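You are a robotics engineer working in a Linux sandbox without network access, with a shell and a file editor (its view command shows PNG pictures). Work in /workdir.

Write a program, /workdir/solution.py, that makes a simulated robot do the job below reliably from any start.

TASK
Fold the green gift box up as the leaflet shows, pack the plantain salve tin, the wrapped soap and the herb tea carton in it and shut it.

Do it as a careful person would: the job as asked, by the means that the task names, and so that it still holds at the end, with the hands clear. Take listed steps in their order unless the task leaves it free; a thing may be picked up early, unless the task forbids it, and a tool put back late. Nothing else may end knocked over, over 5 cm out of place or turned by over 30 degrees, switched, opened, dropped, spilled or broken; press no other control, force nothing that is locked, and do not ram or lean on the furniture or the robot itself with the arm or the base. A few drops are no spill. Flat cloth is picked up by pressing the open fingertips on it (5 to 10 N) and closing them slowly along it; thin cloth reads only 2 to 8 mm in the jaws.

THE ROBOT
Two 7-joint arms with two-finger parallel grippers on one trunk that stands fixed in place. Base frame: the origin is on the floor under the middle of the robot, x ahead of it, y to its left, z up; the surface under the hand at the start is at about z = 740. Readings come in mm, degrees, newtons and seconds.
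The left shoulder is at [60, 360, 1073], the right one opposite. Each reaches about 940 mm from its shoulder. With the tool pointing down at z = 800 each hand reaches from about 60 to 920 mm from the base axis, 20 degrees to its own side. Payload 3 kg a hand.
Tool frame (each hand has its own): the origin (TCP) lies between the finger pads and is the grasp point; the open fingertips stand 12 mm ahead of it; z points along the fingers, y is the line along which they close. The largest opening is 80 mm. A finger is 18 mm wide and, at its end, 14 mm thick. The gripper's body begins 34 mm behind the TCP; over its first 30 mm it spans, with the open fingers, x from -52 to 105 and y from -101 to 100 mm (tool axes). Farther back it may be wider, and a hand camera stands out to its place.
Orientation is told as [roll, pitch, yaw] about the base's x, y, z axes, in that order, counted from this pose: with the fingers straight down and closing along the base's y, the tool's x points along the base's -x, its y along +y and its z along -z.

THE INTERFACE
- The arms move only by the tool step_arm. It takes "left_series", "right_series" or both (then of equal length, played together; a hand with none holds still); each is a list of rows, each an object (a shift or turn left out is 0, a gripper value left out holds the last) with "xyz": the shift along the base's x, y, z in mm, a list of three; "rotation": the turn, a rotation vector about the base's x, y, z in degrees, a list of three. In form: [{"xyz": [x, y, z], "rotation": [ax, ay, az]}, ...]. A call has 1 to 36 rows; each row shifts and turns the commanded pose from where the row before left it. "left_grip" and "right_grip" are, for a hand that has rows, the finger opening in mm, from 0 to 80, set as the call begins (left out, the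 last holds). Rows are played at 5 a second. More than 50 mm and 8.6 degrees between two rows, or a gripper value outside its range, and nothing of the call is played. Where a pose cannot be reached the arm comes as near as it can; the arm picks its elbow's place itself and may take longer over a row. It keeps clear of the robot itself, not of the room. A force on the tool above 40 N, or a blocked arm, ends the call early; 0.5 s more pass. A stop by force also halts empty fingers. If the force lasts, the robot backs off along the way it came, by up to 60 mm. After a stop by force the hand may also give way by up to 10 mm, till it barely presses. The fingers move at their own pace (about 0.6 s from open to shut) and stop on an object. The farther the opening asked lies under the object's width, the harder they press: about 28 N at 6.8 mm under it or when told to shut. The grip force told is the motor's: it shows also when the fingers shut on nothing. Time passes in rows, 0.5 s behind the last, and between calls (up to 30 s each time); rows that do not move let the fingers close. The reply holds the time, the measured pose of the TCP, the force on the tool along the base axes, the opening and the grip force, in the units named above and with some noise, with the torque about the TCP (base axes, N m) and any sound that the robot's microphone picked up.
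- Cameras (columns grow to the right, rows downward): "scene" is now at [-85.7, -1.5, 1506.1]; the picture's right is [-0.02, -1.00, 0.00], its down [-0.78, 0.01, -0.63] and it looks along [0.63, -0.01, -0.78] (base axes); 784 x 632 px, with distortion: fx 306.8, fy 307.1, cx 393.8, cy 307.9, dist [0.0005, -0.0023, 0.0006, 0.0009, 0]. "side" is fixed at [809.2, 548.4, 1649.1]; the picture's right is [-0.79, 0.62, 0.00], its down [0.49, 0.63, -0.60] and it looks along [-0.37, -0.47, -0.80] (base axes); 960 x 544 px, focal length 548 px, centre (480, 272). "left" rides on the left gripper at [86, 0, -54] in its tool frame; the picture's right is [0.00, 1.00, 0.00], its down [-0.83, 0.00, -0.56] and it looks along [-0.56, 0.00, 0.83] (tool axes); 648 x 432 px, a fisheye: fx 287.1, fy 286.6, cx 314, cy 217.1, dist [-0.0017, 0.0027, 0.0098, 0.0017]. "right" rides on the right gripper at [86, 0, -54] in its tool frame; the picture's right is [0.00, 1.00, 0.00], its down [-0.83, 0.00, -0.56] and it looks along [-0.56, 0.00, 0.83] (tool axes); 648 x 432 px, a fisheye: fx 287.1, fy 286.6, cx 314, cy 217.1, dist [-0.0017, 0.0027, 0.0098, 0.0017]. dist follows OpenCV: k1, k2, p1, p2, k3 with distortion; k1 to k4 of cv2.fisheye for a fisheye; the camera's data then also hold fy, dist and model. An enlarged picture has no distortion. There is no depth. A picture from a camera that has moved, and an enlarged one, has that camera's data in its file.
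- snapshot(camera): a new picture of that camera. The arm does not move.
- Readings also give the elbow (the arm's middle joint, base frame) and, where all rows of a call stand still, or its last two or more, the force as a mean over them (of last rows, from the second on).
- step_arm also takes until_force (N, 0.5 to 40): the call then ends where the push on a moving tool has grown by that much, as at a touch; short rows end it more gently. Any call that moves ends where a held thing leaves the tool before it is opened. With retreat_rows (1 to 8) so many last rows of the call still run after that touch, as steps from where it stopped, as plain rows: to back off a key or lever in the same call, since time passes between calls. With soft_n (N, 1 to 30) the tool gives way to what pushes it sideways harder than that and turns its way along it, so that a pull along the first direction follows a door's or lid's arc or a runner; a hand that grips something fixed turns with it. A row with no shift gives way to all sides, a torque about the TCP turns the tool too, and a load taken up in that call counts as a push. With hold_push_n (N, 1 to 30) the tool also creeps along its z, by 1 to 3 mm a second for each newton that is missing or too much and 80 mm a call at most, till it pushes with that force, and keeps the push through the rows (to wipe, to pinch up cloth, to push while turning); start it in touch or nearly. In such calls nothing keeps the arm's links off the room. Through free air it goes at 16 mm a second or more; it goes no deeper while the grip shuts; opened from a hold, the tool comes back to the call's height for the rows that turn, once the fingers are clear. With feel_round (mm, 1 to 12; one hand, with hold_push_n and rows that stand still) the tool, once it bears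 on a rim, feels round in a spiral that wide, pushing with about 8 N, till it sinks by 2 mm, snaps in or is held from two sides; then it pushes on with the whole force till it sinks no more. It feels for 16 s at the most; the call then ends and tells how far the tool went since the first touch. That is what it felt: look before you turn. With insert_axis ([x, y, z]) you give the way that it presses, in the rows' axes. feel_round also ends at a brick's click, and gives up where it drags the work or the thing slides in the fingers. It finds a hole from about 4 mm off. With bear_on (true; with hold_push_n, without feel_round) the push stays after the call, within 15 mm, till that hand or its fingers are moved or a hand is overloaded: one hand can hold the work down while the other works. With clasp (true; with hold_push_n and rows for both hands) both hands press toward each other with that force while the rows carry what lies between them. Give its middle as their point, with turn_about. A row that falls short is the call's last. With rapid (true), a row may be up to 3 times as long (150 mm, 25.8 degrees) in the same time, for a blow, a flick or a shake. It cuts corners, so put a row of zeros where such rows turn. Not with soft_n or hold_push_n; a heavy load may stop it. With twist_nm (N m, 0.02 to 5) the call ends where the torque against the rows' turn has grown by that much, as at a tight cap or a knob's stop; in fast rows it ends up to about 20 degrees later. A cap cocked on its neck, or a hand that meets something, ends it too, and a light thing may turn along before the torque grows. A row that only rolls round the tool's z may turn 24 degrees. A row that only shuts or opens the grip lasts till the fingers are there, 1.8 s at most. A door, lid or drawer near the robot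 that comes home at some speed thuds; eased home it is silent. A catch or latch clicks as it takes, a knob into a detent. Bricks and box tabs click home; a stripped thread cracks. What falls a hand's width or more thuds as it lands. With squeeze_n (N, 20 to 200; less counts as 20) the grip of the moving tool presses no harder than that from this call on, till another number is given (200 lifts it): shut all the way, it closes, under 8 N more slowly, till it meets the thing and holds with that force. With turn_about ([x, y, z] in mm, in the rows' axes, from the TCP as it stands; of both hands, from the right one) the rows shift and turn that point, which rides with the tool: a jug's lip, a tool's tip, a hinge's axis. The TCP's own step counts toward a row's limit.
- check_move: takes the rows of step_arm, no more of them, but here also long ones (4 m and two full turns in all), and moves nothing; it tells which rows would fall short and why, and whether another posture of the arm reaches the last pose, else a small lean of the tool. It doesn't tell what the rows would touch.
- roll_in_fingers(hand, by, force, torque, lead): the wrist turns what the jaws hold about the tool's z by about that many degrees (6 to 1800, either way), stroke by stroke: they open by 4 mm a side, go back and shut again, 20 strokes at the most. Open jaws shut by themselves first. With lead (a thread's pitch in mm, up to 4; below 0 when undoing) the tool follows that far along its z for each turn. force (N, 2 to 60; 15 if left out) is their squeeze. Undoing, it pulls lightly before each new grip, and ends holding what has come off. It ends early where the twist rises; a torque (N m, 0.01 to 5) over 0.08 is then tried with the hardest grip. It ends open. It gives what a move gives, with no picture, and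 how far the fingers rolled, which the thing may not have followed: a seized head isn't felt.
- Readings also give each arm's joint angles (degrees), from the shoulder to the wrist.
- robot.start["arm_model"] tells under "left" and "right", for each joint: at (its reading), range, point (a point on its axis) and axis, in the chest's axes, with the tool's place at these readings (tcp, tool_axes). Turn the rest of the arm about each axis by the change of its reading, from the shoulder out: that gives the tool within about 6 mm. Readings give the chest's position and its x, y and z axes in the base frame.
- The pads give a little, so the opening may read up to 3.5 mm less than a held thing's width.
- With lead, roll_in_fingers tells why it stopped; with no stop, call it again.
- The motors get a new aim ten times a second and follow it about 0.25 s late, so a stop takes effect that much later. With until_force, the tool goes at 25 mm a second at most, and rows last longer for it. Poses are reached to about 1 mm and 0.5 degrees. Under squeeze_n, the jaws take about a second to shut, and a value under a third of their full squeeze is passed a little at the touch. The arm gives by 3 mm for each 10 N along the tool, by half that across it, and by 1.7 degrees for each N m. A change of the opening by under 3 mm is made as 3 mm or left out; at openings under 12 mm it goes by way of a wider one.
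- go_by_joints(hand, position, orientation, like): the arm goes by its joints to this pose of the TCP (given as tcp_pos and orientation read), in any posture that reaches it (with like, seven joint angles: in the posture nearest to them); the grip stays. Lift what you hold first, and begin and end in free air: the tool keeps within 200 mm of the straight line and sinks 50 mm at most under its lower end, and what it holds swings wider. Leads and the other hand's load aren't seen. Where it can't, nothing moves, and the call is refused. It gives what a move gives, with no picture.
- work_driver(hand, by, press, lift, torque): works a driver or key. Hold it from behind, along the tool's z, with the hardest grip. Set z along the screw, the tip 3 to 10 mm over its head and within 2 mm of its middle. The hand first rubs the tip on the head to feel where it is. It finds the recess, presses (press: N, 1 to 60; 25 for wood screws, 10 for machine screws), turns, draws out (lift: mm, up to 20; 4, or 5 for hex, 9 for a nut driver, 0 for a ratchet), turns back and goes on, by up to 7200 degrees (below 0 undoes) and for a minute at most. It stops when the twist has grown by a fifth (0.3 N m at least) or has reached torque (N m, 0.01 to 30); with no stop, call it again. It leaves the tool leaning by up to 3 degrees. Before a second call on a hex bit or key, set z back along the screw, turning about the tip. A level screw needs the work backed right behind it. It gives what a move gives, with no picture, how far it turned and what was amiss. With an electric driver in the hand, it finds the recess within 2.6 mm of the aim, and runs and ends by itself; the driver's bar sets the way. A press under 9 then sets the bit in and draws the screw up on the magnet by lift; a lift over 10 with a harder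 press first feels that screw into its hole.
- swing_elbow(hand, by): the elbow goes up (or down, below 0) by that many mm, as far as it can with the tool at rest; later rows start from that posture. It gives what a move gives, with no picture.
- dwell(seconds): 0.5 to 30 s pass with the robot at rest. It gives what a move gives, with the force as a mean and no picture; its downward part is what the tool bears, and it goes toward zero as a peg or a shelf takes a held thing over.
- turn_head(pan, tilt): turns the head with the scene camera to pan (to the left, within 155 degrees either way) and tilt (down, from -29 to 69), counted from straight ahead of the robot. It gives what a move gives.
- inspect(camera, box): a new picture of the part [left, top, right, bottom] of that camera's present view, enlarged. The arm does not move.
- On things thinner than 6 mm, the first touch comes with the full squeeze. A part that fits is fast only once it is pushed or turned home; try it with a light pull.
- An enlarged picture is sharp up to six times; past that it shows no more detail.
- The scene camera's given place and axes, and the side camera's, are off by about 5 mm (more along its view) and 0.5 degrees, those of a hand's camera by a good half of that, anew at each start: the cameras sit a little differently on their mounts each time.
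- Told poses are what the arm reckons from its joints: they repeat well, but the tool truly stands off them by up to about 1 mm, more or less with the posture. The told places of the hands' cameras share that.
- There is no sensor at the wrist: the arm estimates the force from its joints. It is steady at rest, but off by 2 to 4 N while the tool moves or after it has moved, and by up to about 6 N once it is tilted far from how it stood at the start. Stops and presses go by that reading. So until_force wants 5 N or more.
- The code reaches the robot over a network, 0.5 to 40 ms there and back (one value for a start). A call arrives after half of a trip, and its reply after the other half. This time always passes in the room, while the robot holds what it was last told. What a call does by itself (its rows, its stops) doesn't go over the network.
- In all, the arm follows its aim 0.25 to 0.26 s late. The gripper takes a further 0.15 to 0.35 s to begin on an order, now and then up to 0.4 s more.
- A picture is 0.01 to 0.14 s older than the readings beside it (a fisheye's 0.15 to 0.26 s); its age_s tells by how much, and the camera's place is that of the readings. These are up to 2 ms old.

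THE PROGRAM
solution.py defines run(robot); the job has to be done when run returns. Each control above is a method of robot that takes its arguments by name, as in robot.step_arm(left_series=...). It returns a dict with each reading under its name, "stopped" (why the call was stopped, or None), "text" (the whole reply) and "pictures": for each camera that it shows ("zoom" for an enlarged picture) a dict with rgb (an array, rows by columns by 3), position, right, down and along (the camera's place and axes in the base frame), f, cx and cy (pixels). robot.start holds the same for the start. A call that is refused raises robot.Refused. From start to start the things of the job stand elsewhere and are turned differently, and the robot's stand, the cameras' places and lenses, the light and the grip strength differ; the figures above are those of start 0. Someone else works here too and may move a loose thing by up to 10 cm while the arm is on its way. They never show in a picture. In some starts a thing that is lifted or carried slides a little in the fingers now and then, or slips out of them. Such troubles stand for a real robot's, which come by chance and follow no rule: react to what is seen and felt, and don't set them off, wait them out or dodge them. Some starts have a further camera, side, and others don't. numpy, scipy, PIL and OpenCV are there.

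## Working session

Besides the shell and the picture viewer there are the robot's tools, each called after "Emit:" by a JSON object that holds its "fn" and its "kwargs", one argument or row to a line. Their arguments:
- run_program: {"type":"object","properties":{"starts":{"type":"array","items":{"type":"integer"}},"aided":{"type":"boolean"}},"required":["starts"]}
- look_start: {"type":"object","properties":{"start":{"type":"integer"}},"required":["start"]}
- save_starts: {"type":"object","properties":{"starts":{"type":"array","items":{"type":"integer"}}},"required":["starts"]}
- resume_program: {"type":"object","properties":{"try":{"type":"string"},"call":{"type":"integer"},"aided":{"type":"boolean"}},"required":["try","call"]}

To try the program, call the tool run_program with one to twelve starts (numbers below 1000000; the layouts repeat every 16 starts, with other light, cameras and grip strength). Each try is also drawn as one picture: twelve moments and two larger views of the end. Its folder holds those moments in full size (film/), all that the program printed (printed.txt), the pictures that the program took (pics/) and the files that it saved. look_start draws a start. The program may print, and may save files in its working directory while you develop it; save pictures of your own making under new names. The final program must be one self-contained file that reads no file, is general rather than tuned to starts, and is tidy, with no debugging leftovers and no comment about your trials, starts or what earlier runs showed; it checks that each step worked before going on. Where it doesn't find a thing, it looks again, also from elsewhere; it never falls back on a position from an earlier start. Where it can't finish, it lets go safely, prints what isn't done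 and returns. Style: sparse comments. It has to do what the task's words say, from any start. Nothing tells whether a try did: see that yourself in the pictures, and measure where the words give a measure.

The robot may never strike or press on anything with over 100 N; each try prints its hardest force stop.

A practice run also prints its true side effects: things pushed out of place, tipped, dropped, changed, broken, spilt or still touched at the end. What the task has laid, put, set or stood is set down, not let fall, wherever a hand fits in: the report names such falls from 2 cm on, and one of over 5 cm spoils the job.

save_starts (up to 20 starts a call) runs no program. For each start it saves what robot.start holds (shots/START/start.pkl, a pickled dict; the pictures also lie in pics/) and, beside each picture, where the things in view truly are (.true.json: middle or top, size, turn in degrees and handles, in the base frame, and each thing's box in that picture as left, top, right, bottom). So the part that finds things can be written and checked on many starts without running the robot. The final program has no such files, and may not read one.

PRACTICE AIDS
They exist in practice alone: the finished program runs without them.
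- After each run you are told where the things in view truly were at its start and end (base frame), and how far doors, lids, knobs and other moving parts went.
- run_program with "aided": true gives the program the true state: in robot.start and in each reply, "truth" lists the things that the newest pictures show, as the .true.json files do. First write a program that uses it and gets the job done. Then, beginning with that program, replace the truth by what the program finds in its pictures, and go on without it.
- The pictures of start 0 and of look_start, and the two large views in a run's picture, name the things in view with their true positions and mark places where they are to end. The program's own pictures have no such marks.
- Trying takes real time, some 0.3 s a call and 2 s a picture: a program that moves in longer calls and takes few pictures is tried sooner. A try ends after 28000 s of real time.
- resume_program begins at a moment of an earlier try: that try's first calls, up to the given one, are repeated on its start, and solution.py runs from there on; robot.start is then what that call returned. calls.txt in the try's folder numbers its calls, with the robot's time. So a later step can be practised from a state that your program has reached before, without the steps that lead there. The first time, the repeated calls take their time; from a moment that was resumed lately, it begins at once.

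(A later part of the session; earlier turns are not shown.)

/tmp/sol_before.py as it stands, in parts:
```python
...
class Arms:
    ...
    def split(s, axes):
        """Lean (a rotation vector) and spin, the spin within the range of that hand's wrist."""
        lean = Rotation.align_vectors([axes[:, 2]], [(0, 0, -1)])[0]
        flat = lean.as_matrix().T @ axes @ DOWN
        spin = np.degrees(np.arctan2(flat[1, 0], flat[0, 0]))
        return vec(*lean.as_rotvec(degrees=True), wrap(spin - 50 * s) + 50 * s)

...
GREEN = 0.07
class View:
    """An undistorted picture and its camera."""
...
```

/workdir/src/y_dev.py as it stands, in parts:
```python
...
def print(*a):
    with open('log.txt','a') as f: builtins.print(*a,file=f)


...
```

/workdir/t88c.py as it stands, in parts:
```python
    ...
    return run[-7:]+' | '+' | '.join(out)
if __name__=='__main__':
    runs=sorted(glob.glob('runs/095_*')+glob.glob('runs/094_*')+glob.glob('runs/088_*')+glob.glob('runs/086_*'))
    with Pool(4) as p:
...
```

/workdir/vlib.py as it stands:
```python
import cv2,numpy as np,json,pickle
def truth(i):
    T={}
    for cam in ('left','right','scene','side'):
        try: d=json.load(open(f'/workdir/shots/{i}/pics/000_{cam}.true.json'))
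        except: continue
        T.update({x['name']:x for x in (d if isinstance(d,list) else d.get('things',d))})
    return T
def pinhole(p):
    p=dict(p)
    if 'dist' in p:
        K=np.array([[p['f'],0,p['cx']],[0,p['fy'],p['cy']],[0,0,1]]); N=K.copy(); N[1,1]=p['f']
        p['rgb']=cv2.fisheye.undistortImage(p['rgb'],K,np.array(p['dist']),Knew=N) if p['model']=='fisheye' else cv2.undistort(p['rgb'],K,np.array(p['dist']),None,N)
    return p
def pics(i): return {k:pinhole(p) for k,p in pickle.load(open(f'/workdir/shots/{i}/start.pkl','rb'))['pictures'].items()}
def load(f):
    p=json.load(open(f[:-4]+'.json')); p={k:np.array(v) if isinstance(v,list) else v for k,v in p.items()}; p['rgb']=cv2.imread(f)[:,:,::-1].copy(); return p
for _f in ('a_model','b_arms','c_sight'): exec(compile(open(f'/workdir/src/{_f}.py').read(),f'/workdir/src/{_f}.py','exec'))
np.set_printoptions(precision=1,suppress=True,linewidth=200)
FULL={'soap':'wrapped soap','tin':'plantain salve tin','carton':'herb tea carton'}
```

View /tmp/g88.png

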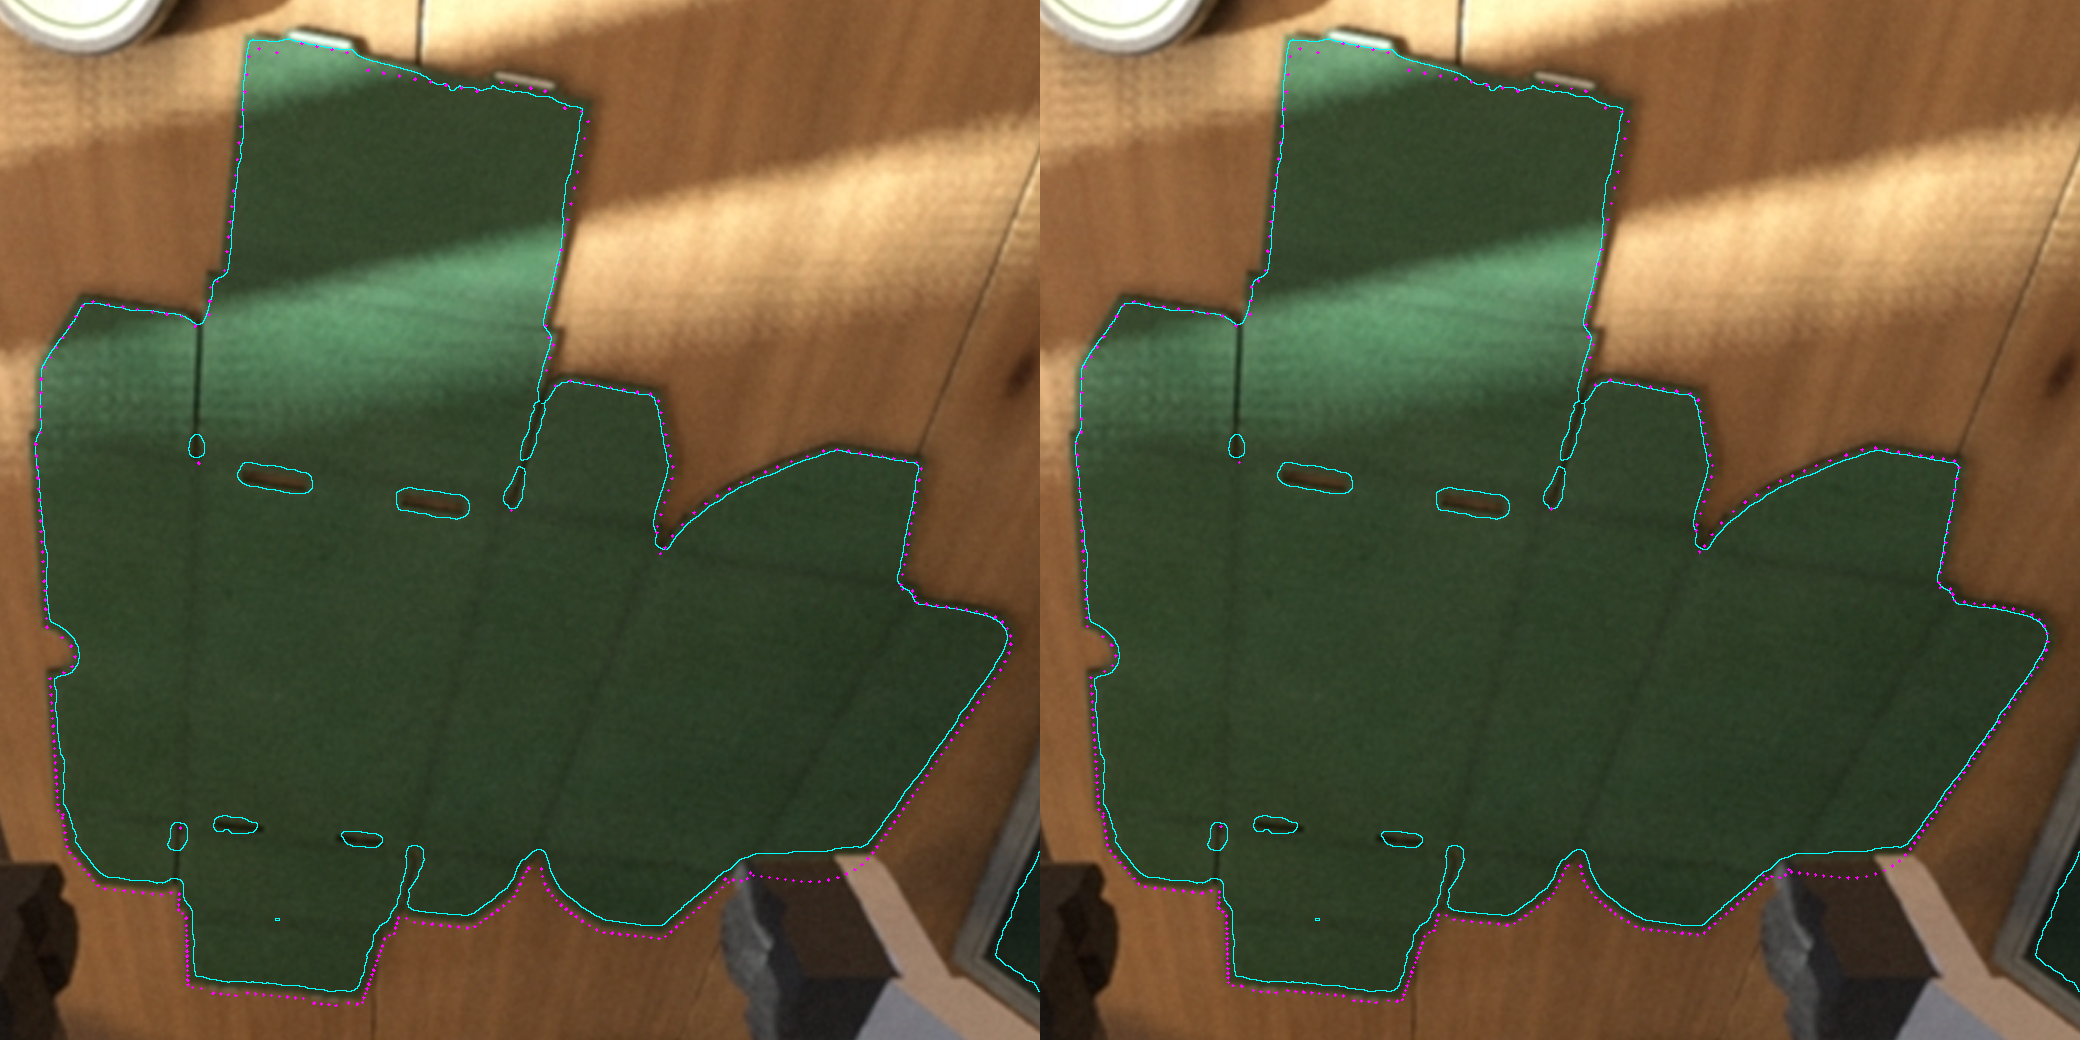

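```bash
cd /workdir && sed -n 900,1403p solution.py
```

```text
        def round_crease(t, a, aside, r=38):
            lean = np.interp(a, (30, 65), (62, 47)) if t > 0 else 47
            x, y = 94.5 + r * cos(a) + 1.5 * sin(a), 55.5 - r * sin(a) + aside
            return self.at((s * x, t * y, low + lean - 47), from_side(s, lean))
        a0, a1 = (min(40, self.box.folds[ear, s] - 16) for ear in ('back ear', 'front ear'))
        holder, way_in = stance(front=4), [(-150 * s, -50, 105), (-34 * s, -38, 72), (-34 * s, -32, 26)]
        self.stand_by(s, axes, holder)
        self.press(-s, -34 * s, -4, holder, 50, 20, way_in)
        self.arms.go({s: [self.at((200 * s, 60, 70), from_side(s, 62))]}, grip={s: 40})
        self.arms.go({s: [round_crease(1, a0, -20, 64), round_crease(1, a0, -20, 42)]}, 20)
        self.arms.go({s: [round_crease(1, a, -20, np.interp(a, (-40, 0), (42, 38))) for a in sweep(a0, 78, 10)]}, 7)
        self.arms.go({s: [self.at((160 * s, 0, low + 3), axes)]}, 20)
        self.arms.go({s: [self.at((160 * s, -60, low + 3), axes), round_crease(-1, a1, 14.5, 64),
                          round_crease(-1, a1, 14.5)]}, 20, grip={s: 0})
        self.arms.go({s: [round_crease(-1, a, 14.5) for a in sweep(a1, 76, 10)]}, 7)
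        self.arms.go({s: [self.at((155 * s, -30, low + 3), axes)]}, 20)
        self.arms.go({s: [self.at((150 * s, 0, low + 3), axes)] * 3}, grip={s: 52})
        self.arms.go({s: [self.at((95 * s, 0, low + 3), axes), self.at((76 * s, 0, low), axes)]}, 6)
        self.arms.wait(8)
        self.arms.go({s: [self.at((160 * s, 0, low + 3), axes), self.at((190 * s, 0, 90), axes)]}, 25)
        self.arms.lift_off(-s, 12)
        self.arms.go({-s: [self.at(p, holder) for p in way_in[::-1]]})
        self.stand_by(-s, holder)

    def raise_side(self, s):
        axes, inner = rot('z', -12 * s) @ from_side(s, 72), ('inner', s)

        def under(a):
            state = self.box.but({('outer', s): a, ('top', s): 6, inner: 4})
            return touching(state.on(inner, 190 * s, -36), state.normal(inner), axes)
        height = under(25)[2]
        self.stand_by(-s, camera_out(-s))
        self.arms.go({s: [self.at((260 * s, -36, 110), axes), self.at((250 * s, -36, height), axes)]}, grip={s: 0})
        self.grip_front(-s, 45)
        held, hinge = self.here(-s), vec(0, -52.4, 0)

        def tipped(a, z):
            return self.at(hinge + rot('x', a) @ vec(held[0], 0, held[2]) + (0, -1, z), rot('x', a) @ camera_out(-s))
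        self.arms.go({-s: [tipped(12, 2), tipped(12, height + 45)]}, 20, carrying=True)
        self.arms.go({s: [self.at((194 * s, -36, height), axes)]}, 20, carrying=True)
        self.arms.go({-s: [tipped(12, height + 10)]}, 15, carrying=True)
        self.arms.go({-s: [tipped(12, -2)], s: [self.at(under(25), axes)]}, 10, carrying=True)
        self.arms.go({s: [self.at(under(a), axes) for a in sweep(25, 91)]}, 10)
        self.arms.go({-s: [tipped(self.sag, -1)]})
        self.arms.wait(6)
        self.arms.go({s: [self.at(under(a), axes) for a in sweep(91, 32, 10)]}, 20)
        self.arms.go({s: [self.offset(s, 70 * s, 0, 0)]})
        self.free_front(-s)

    def roll_side(self, s):
        gap, line, inner = 50, -9, ('inner', s)

        def pushing(up, over):
            top = min(90, over * 0.75)
            state = self.box.but({('outer', s): up, ('top', s): top, inner: over - top})
            x, _, z = state.on(inner, (190 if over else 211) * s, 0)
            z -= 0 if over else np.interp(up, (45, 88), (11, 14))
            return self.at((x + s * (gap / 2 + np.interp(over, (70, 100), (14.5, 0))), line, z), stance())
        way = [pushing(a, 0) for a in sweep(self.box.folds['outer', s] - 10, 88)]
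        way += [pushing(91, a) for a in sweep(6, 125, 6)]
        self.stand_by(-s, camera_out(-s), stance())
        self.arms.go({s: [(way[0][0] + (0, 0, 70), way[0][1]), way[0]]}, grip={s: gap})
        self.hold_front(-s, 60, 12)
        self.box = self.box.but({('top', s): 90, inner: 90})
        self.arms.go({s: way}, 7)
        for width, z in ((38, 34), (32, 24), (26, 17), (21, 17)):
            self.arms.move({s: [self.at(((96.5 - width / 2) * s, line, z), stance())]}, 4)
            self.arms.move({s: [self.arms.aim[s]] * 3}, grip={s: width})
        self.arms.set_grip(-s, 30)
        self.latch(s)
        self.arms.set_grip(s, 80)
        self.arms.go({s: [self.at(p, stance()) for p in ((92 * s, -25, 72), (250 * s, -40, 150))]})
        self.free_front(-s)

    def latch(self, s):
        """A pinch brings the inner wall's tabs over their slots, and the palm presses them home."""
        above, width = self.at((89.5 * s, -9, 20), stance()), 10
        for _ in range(6):
            self.arms.go({s: [above]}, 4)
            self.arms.set_grip(s, 0, 7)
            thickness = self.arms.opening(s)
            for _ in range(5):  # a tight pinch would take up the push, a slack one lets the tabs spring back
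                self.arms.set_grip(s, width, 8)
                if not self.arms.grips(s) and self.arms.opening(s) < thickness + 0.8:
                    break
                width += 0.3 if self.arms.grips(s) else -0.3
                self.arms.set_grip(s, 14)
            for _ in range(2):
                self.arms.bear(s, 32)
                self.arms.wait(3)
            self.arms.go({s: [above]}, 3, grip={s: 20})
            if self.arms.clicks >= 2:
                break

    def hold_side(self, s, x=87.5, y=-10, gap=56):
        """Holds the box down by the top of a side wall, with the hand out of the lid's way."""
        self.arms.go({s: [self.at((far * s, y, 76), from_side(s, 80)) for far in (170, 115)]}, grip={s: gap})
        self.arms.go({s: [self.at((x * s, y, z), from_side(s, 80)) for z in (74, 67)]}, 4)
        self.arms.bear(s, 22)

    def free_side(self, s):
        self.arms.lift_off(s, 8)
        self.arms.go({s: [self.offset(s, 100 * s, 0, 10)]})

    def pushing(self, folds, name, axes, contacts):
        """contacts: corners of a fingertip, each with the spot that it meets as it rolls over the panel."""
        state = self.box.but(folds)
        normal = state.normal(name)
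        corner, spot = max(contacts, key=lambda contact: contact[0] @ normal)
        return self.at(state.on(name, *spot) - corner, axes)

    def fold_wing(self, s):
        """A pinch leaves it just past square: short of that it lands on the side wall, and far past it on the goods."""
        axes, wing = from_side(s, 80), ('wing', s)
        contacts = [(vec(-s, -39.5, 0), (124 * s, 163.5)), (vec(-s, -25, 0), (109.5 * s, 163.5))]

        def folded(a):
            lid = self.box.folds['lid'] + np.interp(a, (70, 115), (1, -4))
            return self.pushing({wing: a, 'lid': lid}, wing, axes, contacts)
        start = np.clip(self.box.folds[wing], 0, 90) - 25
        first, astride = folded(start), self.at(self.box.on('lid', 53 * s, 163.5, 6), axes)
        self.stand_by(s, axes, from_side(-s, 80))
        self.hold_side(-s)
        self.arms.go({s: [(first[0] + self.box.axes @ (70 * s, 0, 0), first[1]), first]}, grip={s: 50})
        self.arms.go({s: [folded(a) for a in sweep(start, 115, 8)] + [astride]}, 8)
        self.arms.set_grip(s, 14.5)
        self.arms.wait(8)
        self.arms.set_grip(s, 50)
        self.arms.go({s: [folded(a) for a in sweep(115, 70, 15)]}, 15)
        self.arms.go({s: [self.offset(s, 80 * s, 0, 0)]})
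        self.free_side(-s)

    def start_tuck(self):
        axes, contacts = from_side(1, 80), [(vec(0, -39.5, -7), (52, 251))]

        def folded(a):
            return self.pushing({'tuck': a, 'lid': np.interp(a, (0, 40), (0, 8))}, 'tuck', axes, contacts)
        self.stand_by(1, axes, camera_out(-1))
        self.hold_front(-1, 50, 27)  # its body backs the lid
        first = folded(-35)
        self.arms.go({1: [(first[0] + self.box.axes @ (100, 0, 0), first[1]), first]}, grip={1: 50})
        self.arms.go({1: [folded(a) for a in sweep(-35, 90, 8)]}, 8)
        self.arms.wait(7)
        self.arms.go({1: [folded(a) for a in sweep(90, 25, 12)]}, 15)
        self.arms.go({1: [self.offset(1, 120, 0, 10)]})
        self.free_front(-1)

    def shut_lid(self):
        """One finger on the tuck flap and one on the lid carry both down until the flap is behind the front wall."""
        gap, lid, tuck = 40, self.box.folds['lid'], 45

        def on_tuck(a):
            contacts = [(vec(0, -gap / 2 - 14.5, 0), (0, 256)), (vec(0, -gap / 2, 0), (0, 241.5))]
            folds = {'lid': lid + np.interp(a, (tuck, tuck + 15), (0, 2)), 'tuck': a}
            return self.pushing(folds, 'tuck', camera_out(1), contacts)

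        def astride(a):
            lean = np.interp(a, (15, 60), (0, 20))
            state, half = self.box.but({'lid': a, 'tuck': 112}), rot('x', lean) @ (0, gap / 2, 0)
            normals = [state.normal(name) for name in ('lid', 'tuck')]
            depths = [n @ (state.on(name, 0, 211) - t * half) for n, name, t in zip(normals, ('lid', 'tuck'), (1, -1))]
            return self.at(np.linalg.solve(normals + [vec(1, 0, 0)], depths + [0]), rot('x', lean) @ camera_out(1))

        def on_lid(a, lean, y):
            turn = rot('x', lean)
            return self.pushing({'lid': a}, 'lid', turn @ camera_out(1), [(turn @ (0, gap / 2, 0), (0, y))])
        first = on_tuck(tuck)
        self.stand_by(1, camera_out(1), from_side(-1, 80))
        self.hold_side(-1, 89, -1.5, 78)
        self.arms.go({1: [self.at((200, -20, 240), camera_out(1)), (first[0] + (0, 0, 40), first[1])]}, grip={1: gap})
        self.arms.go({1: [(first[0] + (0, 0, 8), first[1])]})
        self.arms.go({1: [on_tuck(a) for a in sweep(tuck, 98)]}, 6)
        self.arms.go({1: [astride(a) for a in sweep(lid + 8, 68)]}, 4)
        self.arms.go({1: [on_lid(72, 6, 173), on_lid(77, 0, 176), on_lid(88, 0, 180), on_lid(94, 0, 180)]}, 4)
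        self.arms.wait(8)
        self.arms.go({1: [self.offset(1, 0, 0, 70)]}, 15)
        self.free_side(-1)


CARRYING = stance(front=10)  # leaning, so that the wrist clears the upright lid
REACH = 828  # from below a shoulder, when picking
AROUND = np.arange(-150, 150, 2.0)
ENDS = {'soap': -1, 'carton': 1, 'tin': 0}


class Packing(Bench):
    """Finds, moves and packs the goods."""

    def overviews(self):
        for xs in ((-560, min(self.right_end, 600)), (-560, -110), (-200, 250), (160, 600)):
            yield self.from_head(self.edge, xs, (-20, 500))
        for s in HAND:
            for depth in (60, 220):
                lookout = self.edge.world((self.middle + 330 * s, depth, 240)), self.edge.axes @ stance()
                self.arms.go({s: [lookout] * 3}, grip={s: 80})
                view = self.from_hand(s)
                self.rest(s)
                yield view

    def on_table(self, view, name, frame, xs=AROUND, ys=AROUND):
        tin = name == 'tin'
        score, spot, yaw = find_tin(view, frame, xs, ys) if tin else find_good(view, name, self.box, frame, xs, ys)
        return (spot, yaw) if score > (0.47 if tin else 0.3) else None

    def locate(self, name):
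        xs, ys = np.arange(-650, self.right_end + 30, 3.0), np.arange(-15, 520, 3.0)
        for view in self.overviews():
            if found := self.on_table(view, name, self.edge, xs, ys):
                return found
        raise Trouble(f'the {name} is not to be seen')

    def close_up(self, s, name, spot):
        view = self.from_hand(s)
        found = self.on_table(view, name, Box(*spot[:2], self.edge.yaw))
        if not found:
            raise Trouble(f'the {name} is not where it was')
        if name in BORDERS:
            score, *refined = fit_border(view, name, *found)
            if score > 0.63:
                return refined
        return found

    def pick(self, name):
        """Lifts a thing with the hand on its side, and tells which that is."""
        spot, yaw = self.locate(name)
        s, width = 1 if self.edge.local(spot)[0] > self.middle else -1, GOODS[name][1]
        to_shoulder = vec(60, -360 * s, TABLE_Z) - spot
        if np.linalg.norm(to_shoulder) > REACH:
            self.draw_near(s, spot, unit(to_shoulder))
            spot, yaw = self.locate(name)

        def over(z):
            turn = self.edge.axes @ rot('z', 0 if name == 'tin' else wrap(yaw - self.edge.yaw - 20 * s, 180) + 20 * s)
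            return spot + turn @ (0, 0 if name == 'tin' else -4, z), turn @ CARRYING
        self.arms.go({s: [over(200)]}, grip={s: min(80, width + 28)}, squeeze_n=200)
        for _ in range(4):
            self.arms.go({s: [over(70)] * 3})
            before, (spot, yaw) = spot, self.close_up(s, name, spot)
            if np.linalg.norm(spot - before) < 4:
                break
        self.arms.go({s: [over(60), over(28)]})
        if self.arms.move({s: [over(9)]}, 5, until_force=10):
            self.rest(s)
            self.draw_apart(s, name)
            raise Trouble(f'the fingers do not get down beside the {name}')
        self.arms.set_grip(s, 0, 7, squeeze_n=20)
        self.check_held(s, name)
        self.arms.go({s: [over(33)]}, 12, carrying=True)
        return s

    def draw_near(self, s, spot, way):
        """A hand that leans far reaches farther than one that picks."""
        axes = self.edge.axes @ stance(180 * s, 0, 40)
        nearer = spot + 250 * way + (0, 0, 170), axes
        self.arms.go({s: [nearer]})
        self.nudge(s, spot + 10 * way, spot + 120 * way, axes)
        self.arms.go({s: [nearer]})
        self.rest(s)

    def draw_apart(self, s, name):
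        """Makes room for a finger between a thing and its neighbour."""
        spot = self.locate(name)[0]
        frame = Box(*spot[:2], self.edge.yaw)
        view = self.from_head(frame, (-200, 200), (-200, 200))
        for found in filter(None, (self.on_table(view, other, frame) for other in GOODS if other != name)):
            if np.linalg.norm(spot - found[0]) < 105:
                goal = self.edge.local(spot + 35 * unit(spot - found[0]))
                return self.nudge(s, spot, self.edge.world((goal[0], max(50, goal[1]), 0)), self.edge.axes @ CARRYING)

    def check_held(self, s, name):
        if abs(self.arms.opening(s) - GOODS[name][1]) > 7:
            raise Trouble(f'the {name} is not in the fingers')

    def aside(self, spot, margin):
        """Whether a thing at this spot of the table is clear of the blank's way and of the folding hands."""
        x, y = spot[0] - self.middle, spot[1]
        way = np.linspace(self.edge.local(self.box.world(MIDDLE)), vec(self.middle, JUT, 0) + MIDDLE, 10)
        return (np.linalg.norm((way - spot)[:, :2], axis=1).min() > 275 + margin and abs(x) > 310 + margin
                and 115 + margin < y < (185 if x > 0 else 350) - margin)

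    def in_the_way(self):
        spots = {name: self.edge.local(self.locate(name)[0]) for name in GOODS}
        return [name for name in GOODS if not self.aside(spots[name], -12 * (name in self.moved))], spots

    def set_aside(self, name, spots):
        side = np.sign(spots[name][0] - self.middle)
        others = np.array([spots[other] for other in GOODS if other != name])

        def room(*points):
            return min(np.linalg.norm(others - p, axis=1).min() for p in points)

        def effort(p):
            return np.linalg.norm(p - spots[name]) - 3 * min(105, room(*np.linspace(spots[name], p, 12)))
        free = [p for p in grid(self.middle + side * np.arange(325, 560, 10), np.arange(130, 340, 10), 0).reshape(-1, 3)
                if p[0] < self.right_end - 40 and self.aside(p, 12) and room(p) > 110]
        if not free:
            raise Trouble(f'there is no room to set the {name} aside')
        goal = self.edge.world(min(free, key=effort))
        s, axes = self.pick(name), self.edge.axes @ CARRYING
        self.arms.go({s: [(goal + (0, 0, 33), axes), (goal + (0, 0, 16), axes)]}, 25, carrying=True)
        self.arms.move({s: [(goal + (0, 0, 9.5), axes)]}, 4, until_force=8)
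        self.arms.set_grip(s, GOODS[name][1] + 20, squeeze_n=200)
        self.moved.add(name)
        self.rest(s)

    def pack(self, name):
        """The two blocks go to the ends of the box and are pushed out to make room for the tin between them."""
        side = ENDS[name]
        x, width = 37 * side, GOODS[name][1]
        axes = rot('y', -15 * side) @ CARRYING  # tipped, the palm clears the side wall
        s = self.pick(name)
        way = [(250 * s, max(-5, self.here(s)[1]), 33), (250 * s, -5, 33), (190 * s, -5, 36), (135 * s, -5, 82)]
        self.arms.go({s: [self.at(p, CARRYING) for p in way] + [self.at(p, axes) for p in ((x, -5, 82), (x, -3, 35))]},
                     30, carrying=True)
        self.arms.move({s: [self.at((x, -3, 19 if side else 24), axes)]}, 5, until_force=10)
        self.arms.set_grip(s, width + 7, squeeze_n=200)
        if side:
            self.arms.go({s: [self.at((x, -3, 33), axes)]}, 10)
            self.arms.go({s: [self.at((33 * side, -3, 33), axes)] * 3}, grip={s: 54})
            self.arms.go({s: [self.at((33 * side, -3, 22), axes)]}, 6)
            self.arms.set_grip(s, 32)
            self.arms.go({s: [self.at((47 * side, -3, 22), axes), self.at((41 * side, -3, 23), axes)]}, 4)
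        self.arms.go({s: [self.at((x, -3, 50), axes), self.at((x, -5, 90), CARRYING),
                          self.at((250 * s, -30, 120), CARRYING)]})

    def in_box(self, name):
        """Where in the box a thing lies and how far its corners reach along X and Y from there, if it is in it."""
        view = self.from_head(self.box, (-170, 170), (-70, 70), (0, 60))
        score, spot, yaw = find_good(view, name, self.box, self.box, np.arange(-110, 110, 2.0), np.arange(-80, 80, 2.0))
        length, width, _ = GOODS[name]
        turn = rot('z', 0 if name == 'tin' else yaw - self.box.yaw)
        return (self.box.local(spot), abs(turn) @ (width / 2, length / 2, 0)) if score > 0.35 else None

    def packed(self, name):
        """Whether a thing lies in the box, clear of the lid's flaps and of the others' places."""
        found = self.in_box(name)
        if not found:
            return False
        (x, y, _), (across, along, _) = found
        return abs(x) + across < 80 and y - along > -45 and (name == 'tin' or x * ENDS[name] - across > 26)

    def nudge(self, s, spot, goal, axes):
        """Draws a thing along under the shut fingertips."""
        self.arms.go({s: [(spot + (0, 0, z), axes) for z in (85, 50)]}, grip={s: 0})
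        self.arms.move({s: [(spot + (0, 0, 13), axes)]}, 2, until_force=5)
        felt = self.arms.pose(s)[0][2] - spot[2]  # too high by as much as the hand has given way
        height = np.clip(touching(vec(0, 0, 16.5), vec(0, 0, -1), axes)[2], felt - 5, felt - 1.5)
        self.arms.bear_again()
        self.arms.go({s: [(p + (0, 0, height), axes) for p in (spot, goal)]}, 4)
        self.arms.go({s: [(goal + (0, 0, 85), axes)]})

    def nudge_at_box(self, s, spot, goal, axes):
        beside = self.at((250 * s, -30, 120), axes)
        self.arms.go({s: [beside]}, grip={s: 0})
        self.nudge(s, self.box.world(spot), *self.at(goal, axes))
        self.arms.go({s: [beside]})

    def nudge_inside(self, spot, goal):
        """The other hand holds the box if there is room for it."""
        s = 1 if spot[0] > 0 else -1
        room = min(s * spot[0], s * goal[0]) > 25
        if room:
            self.stand_by(-s, from_side(-s, 80))
            self.hold_side(-s)
        self.nudge_at_box(s, spot + (0, 0, CARD), goal + (0, 0, CARD), stance(front=7))
        if room:
            self.free_side(-s)

    def draw_in(self, name):
        """Draws a block up against the tin if it lies in the way of the lid's wing."""
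        found, side, half = self.in_box(name), ENDS[name], GOODS[name][1] / 2
        if found and side * found[0][0] + half > 73:
            self.nudge_inside(found[0], vec((69.5 - half) * side, found[0][1], 0))
            self.rest()
            self.look()

    def stow(self, name):
        """Takes the next step toward a thing's place, from wherever it has got to."""
        found = self.in_box(name)
        if found:
            spot = found[0]
            return self.nudge_inside(spot, spot + np.clip((53 * ENDS[name], 0, 0) - spot, -25, 25))
        spot = self.box.local(self.locate(name)[0])
        s = 1 if spot[0] > 0 else -1
        if abs(spot[0]) < 225:
            axes = camera_out(s, 4) if abs(spot[0]) > 190 else stance(front=7)  # clear of the lid's wing
            return self.nudge_at_box(s, spot, vec(320 * s, spot[1], 0), axes)
        return self.pack(name)


class Job(Folding, Packing):
    """Takes the steps in the leaflet's order, checks each and repeats it if need be."""

    def attempt(self, step, *args):
        try:
            step(*args)
        except (Trouble, self.robot.Refused) as trouble:
            print(f'{step.__name__}: {trouble}')
            self.let_go()
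            return False
        self.rest()
        return True

    def stroke(self, wanted, step, *args):
        """Makes a stroke that should leave creases at the wanted angles, and looks at what it did."""
        self.loose += [name for name in wanted if name not in self.loose]
        if self.box.folds['back'] > 75:
            self.attempt(self.straighten) or self.look()
        self.attempt(step, *args)
        self.look(wanted, {name: (a + self.box.folds[name]) / 2 for name, a in wanted.items()})

    def crease(self, wanted, slack, step, *args):
        for _ in range(4):
            self.stroke(wanted, step, *args)
            if all(self.box.folds[name] > a - slack for name, a in wanted.items()):
                return
        raise Trouble(f'{step.__name__} does not leave the card folded')

    def blank_in_place(self):
        x, y, _ = self.edge.local(self.box.world((0, 0, 0)))
        return abs(x - self.middle) < 15 and abs(y - JUT) < 4 and abs(wrap(self.box.yaw - self.edge.yaw)) < 2.5

    def lay_out(self):
        for _ in range(16):
            self.look()
            names, spots = self.in_the_way()
            if names:
                self.attempt(self.set_aside, names[0], spots)
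            elif self.blank_in_place():
                return
            else:
                self.attempt(self.slide_blank)
        raise Trouble('the blank does not get to the edge of the table')

    def front_wall(self):
        if self.box.folds['front'] < 35:
            self.lay_out()
        self.fold_front()

    def fold(self):
        if not any(self.attempt(self.survey) for _ in range(3)):
            raise Trouble('the workplace cannot be made out')
        self.loose = [('front ear', s) for s in HAND]
        self.crease({'front': 86}, 6, self.front_wall)
        self.loose += ['lid', *(('back ear', s) for s in HAND)]
        self.crease({'back': 89}, 6, self.fold_back)
        for s in (1, -1):
            self.crease({('front ear', s): 81, ('back ear', s): 81}, 12, self.fold_ears, s)
        for s in (1, -1):
            self.side(s)
        self.settle('front', 'back')

    def side(self, s):
        outer, inner = ('outer', s), ('inner', s)
        self.crease({outer: 49}, 12, self.raise_side, s)
        self.arms.clicks = 0
        for _ in range(3):
            if self.box.folds[inner] == 0:
                self.stroke({outer: 90}, self.roll_side, s)
        if self.arms.clicks < 2 or self.box.folds[outer] < 84:
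            raise Trouble(f'the tabs of the {HAND[s]} wall do not click home')
        self.settle(outer, ('front ear', s), ('back ear', s))

    def settle(self, *names):
        self.box = self.box.but(dict.fromkeys(names, 90))
        self.loose = [name for name in self.loose if name not in names]

    def fill(self):
        for name in GOODS:
            for _ in range(5):
                self.attempt(self.stow, name)
                self.look()
                if self.packed(name):
                    break
            if not self.in_box(name):
                raise Trouble(f'the {name} does not get into the box')
        for name in ('carton', 'soap') * 2:
            self.attempt(self.draw_in, name)

    def shut(self):
        self.crease({('wing', 1): 93}, 8, self.fold_wing, 1)
        self.crease({'tuck': 50}, 14, self.start_tuck)
        self.crease({('wing', -1): 93}, 8, self.fold_wing, -1)
        for _ in range(3):
            self.attempt(self.shut_lid)
            self.look_at_lid()
            if self.box.folds['lid'] > 86:
                return
            if self.box.folds['lid'] > 25:
                break
        raise Trouble('the lid does not stay shut')


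def run(robot):
    job = Job(robot)
    steps = [(job.fold, 'fold the box up'), (job.fill, 'pack the goods'), (job.shut, 'shut the lid')]
    for done, (step, _) in enumerate(steps):
        try:
            step()
        except (Trouble, robot.Refused) as trouble:
            print(f'Stopped: {trouble}. Not done:', ', '.join(name for _, name in steps[done:]))
            job.let_go()
            return
    print('The box is folded, packed and shut.')
```

```bash
cd /workdir && cat > t88e.py <<'E'
from vlib import *
import glob
for run in sorted(glob.glob('runs/095_*')):
    fs=sorted(glob.glob(f'{run}/pics/*_zoom.png'),key=lambda f:int(f.split('/')[-1].split('_')[0]))
    o=[];ms=[]
    for f in fs:
        p=load(f); v=View(p,np.zeros(6)); c=-v.tint.max(axis=2)-GREEN; a=(c>0).mean()
        if a<0.03: continue
        m=np.median(c[c>0]); ms.append(m)
        if m<0.16: o.append('%s%s:%.2f(%.0f%%)'%(f.split('/')[-1][:3],'H' if p['position'][2]>1300 else 'h',m,100*a))
    print(run,len(fs),len(ms),'%.2f..%.2f'%(min(ms),max(ms)),' '.join(o))
E
python3 t88e.py
```

```text
runs/095_start85 88 81 0.15..0.29 011h:0.15(24%)
runs/095_start86 88 78 0.13..0.24 006H:0.15(9%) 009h:0.14(25%) 013h:0.16(17%) 021H:0.15(9%) 022H:0.15(9%) 023H:0.15(9%) 025H:0.15(9%) 029h:0.13(8%) 046H:0.15(9%) 047H:0.15(9%) 048H:0.15(9%) 050H:0.15(9%) 070H:0.15(9%) 072H:0.15(9%) 073H:0.15(9%) 075H:0.15(9%) 080h:0.13(16%) 097H:0.15(9%) 098H:0.15(9%) 099H:0.15(9%) 116H:0.15(6%) 130H:0.15(7%)
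runs/095_start87 106 96 0.10..0.27 196H:0.16(26%) 215H:0.13(25%) 244H:0.14(24%) 272H:0.15(24%) 298H:0.13(24%) 340H:0.12(21%) 366H:0.12(20%) 391H:0.12(20%) 445H:0.11(18%) 446H:0.12(38%) 447H:0.10(7%) 448H:0.10(7%) 468H:0.11(17%) 469H:0.11(37%) 470H:0.11(37%) 471H:0.12(37%) 472H:0.10(7%) 473H:0.10(7%) 494H:0.11(17%) 495H:0.11(35%) 496H:0.11(35%) 497H:0.11(35%) 498H:0.10(7%) 499H:0.15(5%) 500H:0.10(7%) 501H:0.15(5%) 518H:0.11(17%) 519H:0.11(35%) 520H:0.11(35%) 521H:0.10(7%) 522H:0.15(5%) 536H:0.11(17%) 537H:0.11(35%) 538H:0.11(35%) 539H:0.10(7%) 540H:0.15(5%) 541H:0.10(7%) 542H:0.15(5%) 557H:0.11(16%) 558H:0.11(34%) 559H:0.11(34%) 560H:0.11(34%) 582H:0.11(16%) 586H:0.11(34%) 606H:0.11(16%) 610H:0.11(34%) 614H:0.11(34%) 639H:0.11(16%) 660H:0.12(13%) 680H:0.12(12%)
runs/095_start88 18 18 0.10..0.23 009h:0.14(20%) 013h:0.10(16%) 033h:0.14(21%) 037h:0.10(16%) 057h:0.14(21%) 061h:0.10(16%)
runs/095_start89 73 69 0.18..0.31 
runs/095_start90 103 96 0.14..0.26 053h:0.14(6%) 124h:0.16(7%)
runs/095_start91 97 88 0.15..0.25 518H:0.15(4%) 520H:0.15(4%)
runs/095_start92 96 90 0.20..0.34 
runs/095_start93 88 85 0.17..0.28 
runs/095_start94 88 85 0.03..0.32 024H:0.03(5%) 049H:0.03(5%) 054h:0.15(6%) 074H:0.03(5%) 076H:0.03(5%) 100H:0.03(5%) 459H:0.06(7%) 461H:0.06(7%)
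runs/095_start95 90 85 0.05..0.27 024H:0.15(7%) 053H:0.15(7%) 078H:0.15(7%) 080H:0.15(7%) 104H:0.15(7%) 118H:0.15(8%) 132H:0.15(8%) 184H:0.13(27%) 204H:0.11(24%) 232H:0.11(24%) 261H:0.12(23%) 287H:0.11(24%) 300H:0.11(24%) 342H:0.10(21%) 368H:0.09(20%) 411H:0.07(18%) 412H:0.08(41%) 413H:0.11(7%) 414H:0.11(7%) 435H:0.06(18%) 436H:0.07(39%) 437H:0.07(39%) 438H:0.08(39%) 439H:0.11(6%) 440H:0.11(6%) 461H:0.06(17%) 462H:0.08(37%) 463H:0.08(37%) 464H:0.08(37%) 465H:0.11(6%) 466H:0.11(3%) 467H:0.11(6%) 468H:0.11(3%) 483H:0.06(16%) 484H:0.08(36%) 485H:0.07(36%) 486H:0.08(36%) 506H:0.06(16%) 510H:0.08(37%) 531H:0.05(16%) 535H:0.08(37%) 539H:0.07(37%) 564H:0.06(16%) 585H:0.09(13%) 607H:0.10(12%) 630H:0.15(10%)
runs/095_start96 73 66 0.13..0.29 029h:0.13(7%) 373H:0.16(6%) 374H:0.16(6%) 399H:0.15(6%) 400H:0.15(6%) 425H:0.15(6%) 427H:0.15(6%) 503H:0.16(13%)
```

```bash
cd /workdir && cat > t88f.py <<'E'
from vlib import *
import sys
fs=[f'runs/095_start{a.split(":")[0]}/pics/{a.split(":")[1]}_zoom.png' for a in sys.argv[1:]]
W=np.zeros((800,480*len(fs),3),np.uint8)
for k,f in enumerate(fs):
    p=load(f); v=View(p,np.zeros(6))
    rgb = cv2.GaussianBlur(np.float32(p['rgb']), (0, 0), 0.7); logs=np.log(rgb+4); t=logs[...,::2]-logs[...,1:2]
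    print(f,np.round((t-v.tint)[0,0].tolist(),2).tolist(),np.median(rgb[v.green>0],axis=0))
    for j in (0,1):
        im=p['rgb'].copy()
        if j: im[v.green>0]=(255,0,0); im[v.green>0.05]=(255,255,0); im[v.green>0.1]=(0,255,0)
        s=min(480/im.shape[1],400/im.shape[0]); im=cv2.resize(im,None,fx=s,fy=s,interpolation=cv2.INTER_AREA)
        W[j*400:j*400+im.shape[0],k*480:k*480+im.shape[1]]=im
cv2.imwrite('/tmp/g88.png',W[:,:,::-1])
E
python3 t88f.py 95:506 95:531 87:582 94:024
```

```text
runs/095_start95/pics/506_zoom.png [0.06, -0.16] [48.9 72.  53.3]
runs/095_start95/pics/531_zoom.png [0.06, -0.16] [49.  72.  53.2]
runs/095_start87/pics/582_zoom.png [0.09, -0.12] [60.  90.4 63.9]
runs/095_start94/pics/024_zoom.png [0.02, -0.03] [ 90.1 108.5  89. ]
```

View /tmp/g88.png

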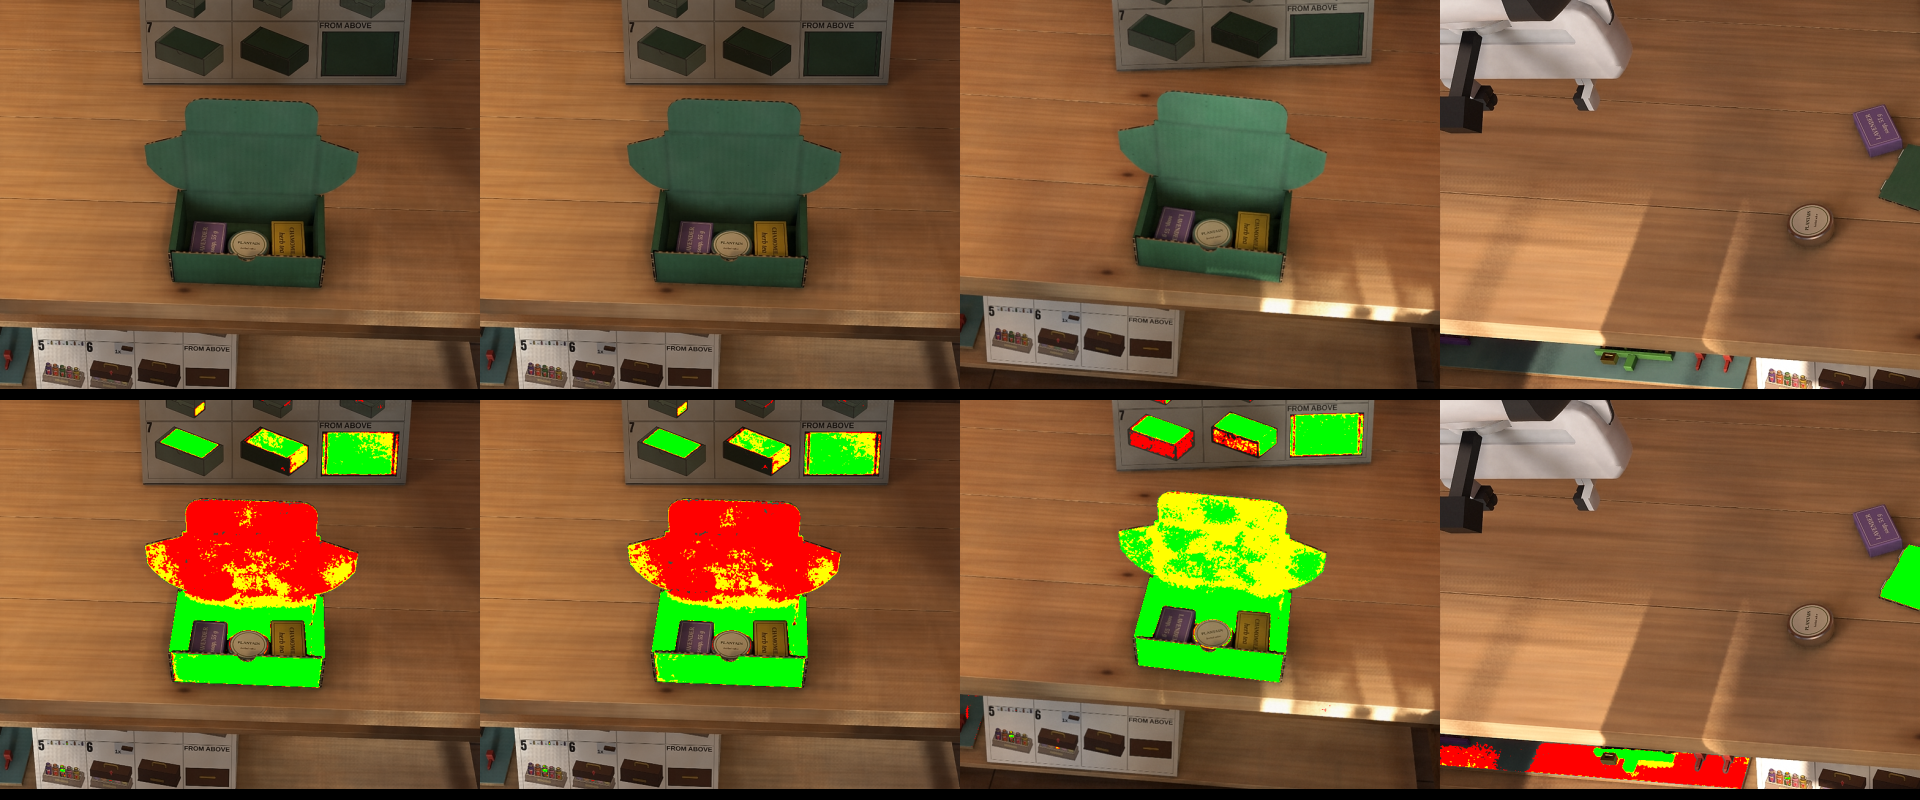

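```bash
cd /workdir && cat > t88g.py <<'E'
from vlib import *
import glob
from multiprocessing import Pool
def go(run):
    cv2.setNumThreads(1)
    fs=sorted(glob.glob(f'{run}/pics/*_zoom.png'),key=lambda f:int(f.split('/')[-1].split('_')[0]))
    H=np.zeros((2,160,160)); worst=(-9,)
    for f in fs[1:6]+fs[6::2]+fs[-1:]:
        p=load(f); v=View(p,np.zeros(6)); t=v.tint
        m=np.uint8((t[...,0]<-0.07)&(t[...,1]<0.08))
        n,lab,st,_=cv2.connectedComponentsWithStats(m)
        if n<2: continue
        k=1+st[1:,4].argmax()
        if st[k,4]<0.07*m.size: continue
        card=cv2.erode(np.uint8(lab==k),np.ones((7,7)))>0; rest=cv2.dilate(np.uint8(lab==k),np.ones((9,9)))==0
        for j,s in enumerate((card,rest)): H[j]+=np.histogram2d(t[s][:,1],t[s][:,0],160,[[-1,0.6],[-1,0.6]])[0]
        b=np.percentile(t[card][:,1],90); worst=max(worst,(b,np.median(t[card&(t[...,1]>b)][:,0]),f[-12:-9]))
    return run,H,worst
if __name__=='__main__':
    runs=sorted(glob.glob('runs/095_*')+glob.glob('runs/094_*')+glob.glob('runs/088_*')+glob.glob('runs/086_*'))
    T=0;o=[]
    with Pool(2) as p:
        for r,H,w in p.imap(go,runs): T=T+H; o.append((w,r))
    for w,r in sorted(o)[::-1][:14]: print(r,'B %.2f R %.2f %s'%w)
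    np.save('/tmp/H.npy',T)
    L=np.log10(T+1); L=np.clip((L-1.5)/4,0,1)
    im=np.uint8(255*np.dstack([L[1],L[0],L[1]])); im=cv2.resize(im,None,fx=5,fy=5,interpolation=cv2.INTER_NEAREST)
    for x in np.arange(-1,0.61,0.2):
        q=int(round((x+1)*500)); cv2.line(im,(q,0),(q,799),(90,90,90)); cv2.line(im,(0,q),(799,q),(90,90,90))
        cv2.putText(im,'%.1f'%x,(q+2,12),0,0.4,(255,255,0)); cv2.putText(im,'%.1f'%x,(2,q-2),0,0.4,(255,255,0))
    cv2.imwrite('/tmp/g88.png',im)
E
OMP_NUM_THREADS=1 timeout 570 python3 t88g.py
```

```text
runs/088_start72 B 0.07 R -0.09 242
runs/088_start74 B 0.06 R -0.08 316
runs/094_start51 B 0.00 R -0.17 599
runs/086_start51 B -0.04 R -0.15 658
runs/088_start70 B -0.05 R -0.57 356
runs/094_start81 B -0.06 R -0.12 607
runs/088_start63 B -0.07 R -0.57 355
runs/095_start95 B -0.09 R -0.45 368
runs/094_start76 B -0.10 R -0.57 397
runs/094_start83 B -0.12 R -0.54 394
runs/094_start82 B -0.14 R -0.55 297
runs/088_start64 B -0.15 R -0.56 325
runs/095_start87 B -0.15 R -0.49 366
runs/094_start75 B -0.16 R -0.56 300
```

View /tmp/g88.png

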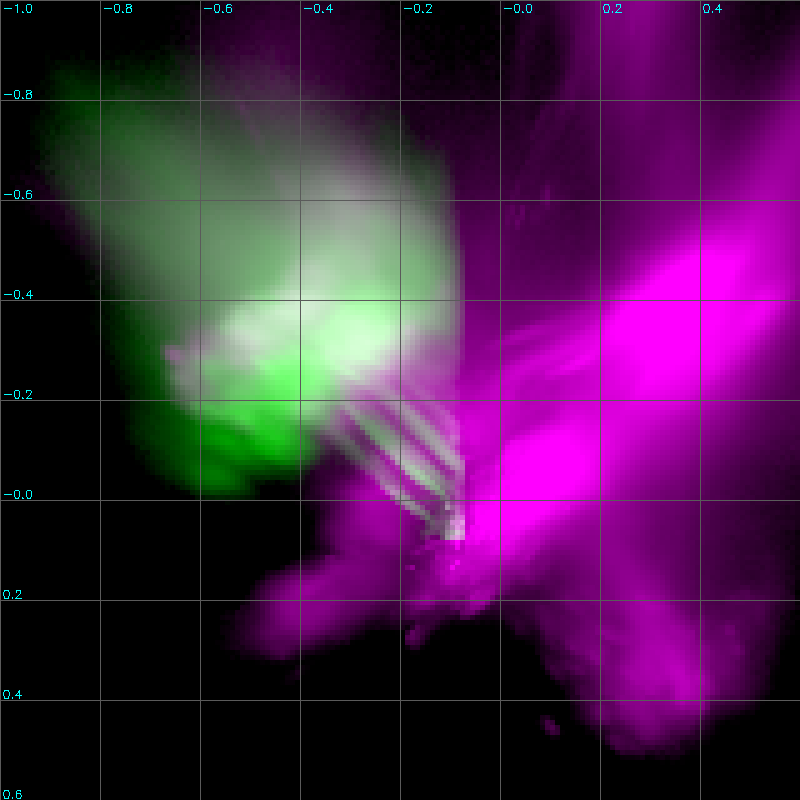

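```bash
cd /workdir && cp solution.py keep/final_095.py && cat ed.py && grep -n "sunlit" -B8 -A3 src/c_sight.py && grep -n "def survey" -A16 src/*.py && grep -n "self.survey" src/*.py *.py && cat dev.sh && cat exp.py | head -30
```

```text
def sub(p,*pairs):
    p='/workdir/src/'+p; t=open(p).read()
    for a,b in zip(pairs[::2],pairs[1::2]):
        if isinstance(a,tuple): i=t.index(a[0]); k=t.index(a[1],i) if a[1] else len(t); t=t[:i]+b+t[k:]; continue
        assert t.count(a)==1,(p,a,t.count(a)); t=t.replace(a,b)
    open(p,'w').write(t)
19-        self.correct(error)
20-        rgb = cv2.GaussianBlur(np.float32(picture['rgb']), (0, 0), 0.7)
21-        logs = np.log(rgb + 4)
22-        self.light, self.tint = np.logaddexp(logs[..., 0], 3), logs[..., ::2] - logs[..., 1:2]
23-        wood = (self.tint[..., 0] > 0.2) & (abs(self.tint[..., 1] + 0.47) < 0.22) & (rgb[..., 0] < 245)
24-        if wood.sum() > 500:  # the table top, the lightest wood in sight, tells the colour cast
25-            wood &= self.light >= np.percentile(self.light[wood], 60)
26-            self.tint -= np.median(self.tint[wood], axis=0) - WOOD
27:        sunlit = np.minimum(rgb[..., 1] - 246, rgb[..., 1] - rgb[..., ::2].max(axis=2) - 5) / 100
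28:        self.green = np.maximum(-self.tint.max(axis=2) - GREEN, np.where(sunlit > 0, sunlit, -np.inf))
29-
30-    def correct(self, error):
31-        """error: the camera's shift and turn on its mount."""
src/d_bench.py:121:    def survey(self):
src/d_bench.py-122-        """Finds the blank and the table's edges, and on the blank how the cameras sit."""
src/d_bench.py-123-        self.rest()
src/d_bench.py-124-        self.box = self.search(Box(0, 0, 0))
src/d_bench.py-125-        shots = [('scene', self.from_head(self.box, (-240, 240), (-130, 290)))]
src/d_bench.py-126-        x, y, _ = self.box.world(MIDDLE)
src/d_bench.py-127-        above = Box(min(x, 620), np.clip(y, -100, 100), -90)
src/d_bench.py-128-        for depth, spin in ((-50, 0), (0, 90)):
src/d_bench.py-129-            self.arms.go({s: [(above.world((135 * s, depth, 210)), above.axes @ stance(spin * s))] * 3 for s in HAND},
src/d_bench.py-130-                         grip=dict.fromkeys(HAND, 80))
src/d_bench.py-131-            shots += [(HAND[s], self.from_hand(s)) for s in HAND]
src/d_bench.py-132-        self.box, self.errors = fit_cameras(shots, self.box)
src/d_bench.py-133-        self.edge = find_front_edge([view for _, view in shots[-2:]])
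src/d_bench.py-134-        self.right_end = find_right_end(self.from_head(self.edge, (150, 750), (0, 350)), self.edge)
src/d_bench.py-135-        self.middle = np.clip(self.right_end - 385, -80, 0)
src/d_bench.py-136-        self.note(f'edge {self.edge.x:.1f} {self.edge.yaw} end {self.right_end} {self.errors}')
src/g_job.py:53:        if not any(self.attempt(self.survey) for _ in range(3)):
solution.py:1340:        if not any(self.attempt(self.survey) for _ in range(3)):
#!/bin/bash
cd /workdir; cat src/[a-x]_*.py src/y_dev.py state.py ${1:-exp.py} > solution.py; python3 -m py_compile solution.py

def main(j,A):
    j.restore()
    for name in ('carton','carton','tin'):
        j.attempt(j.stow,name); j.look()
```

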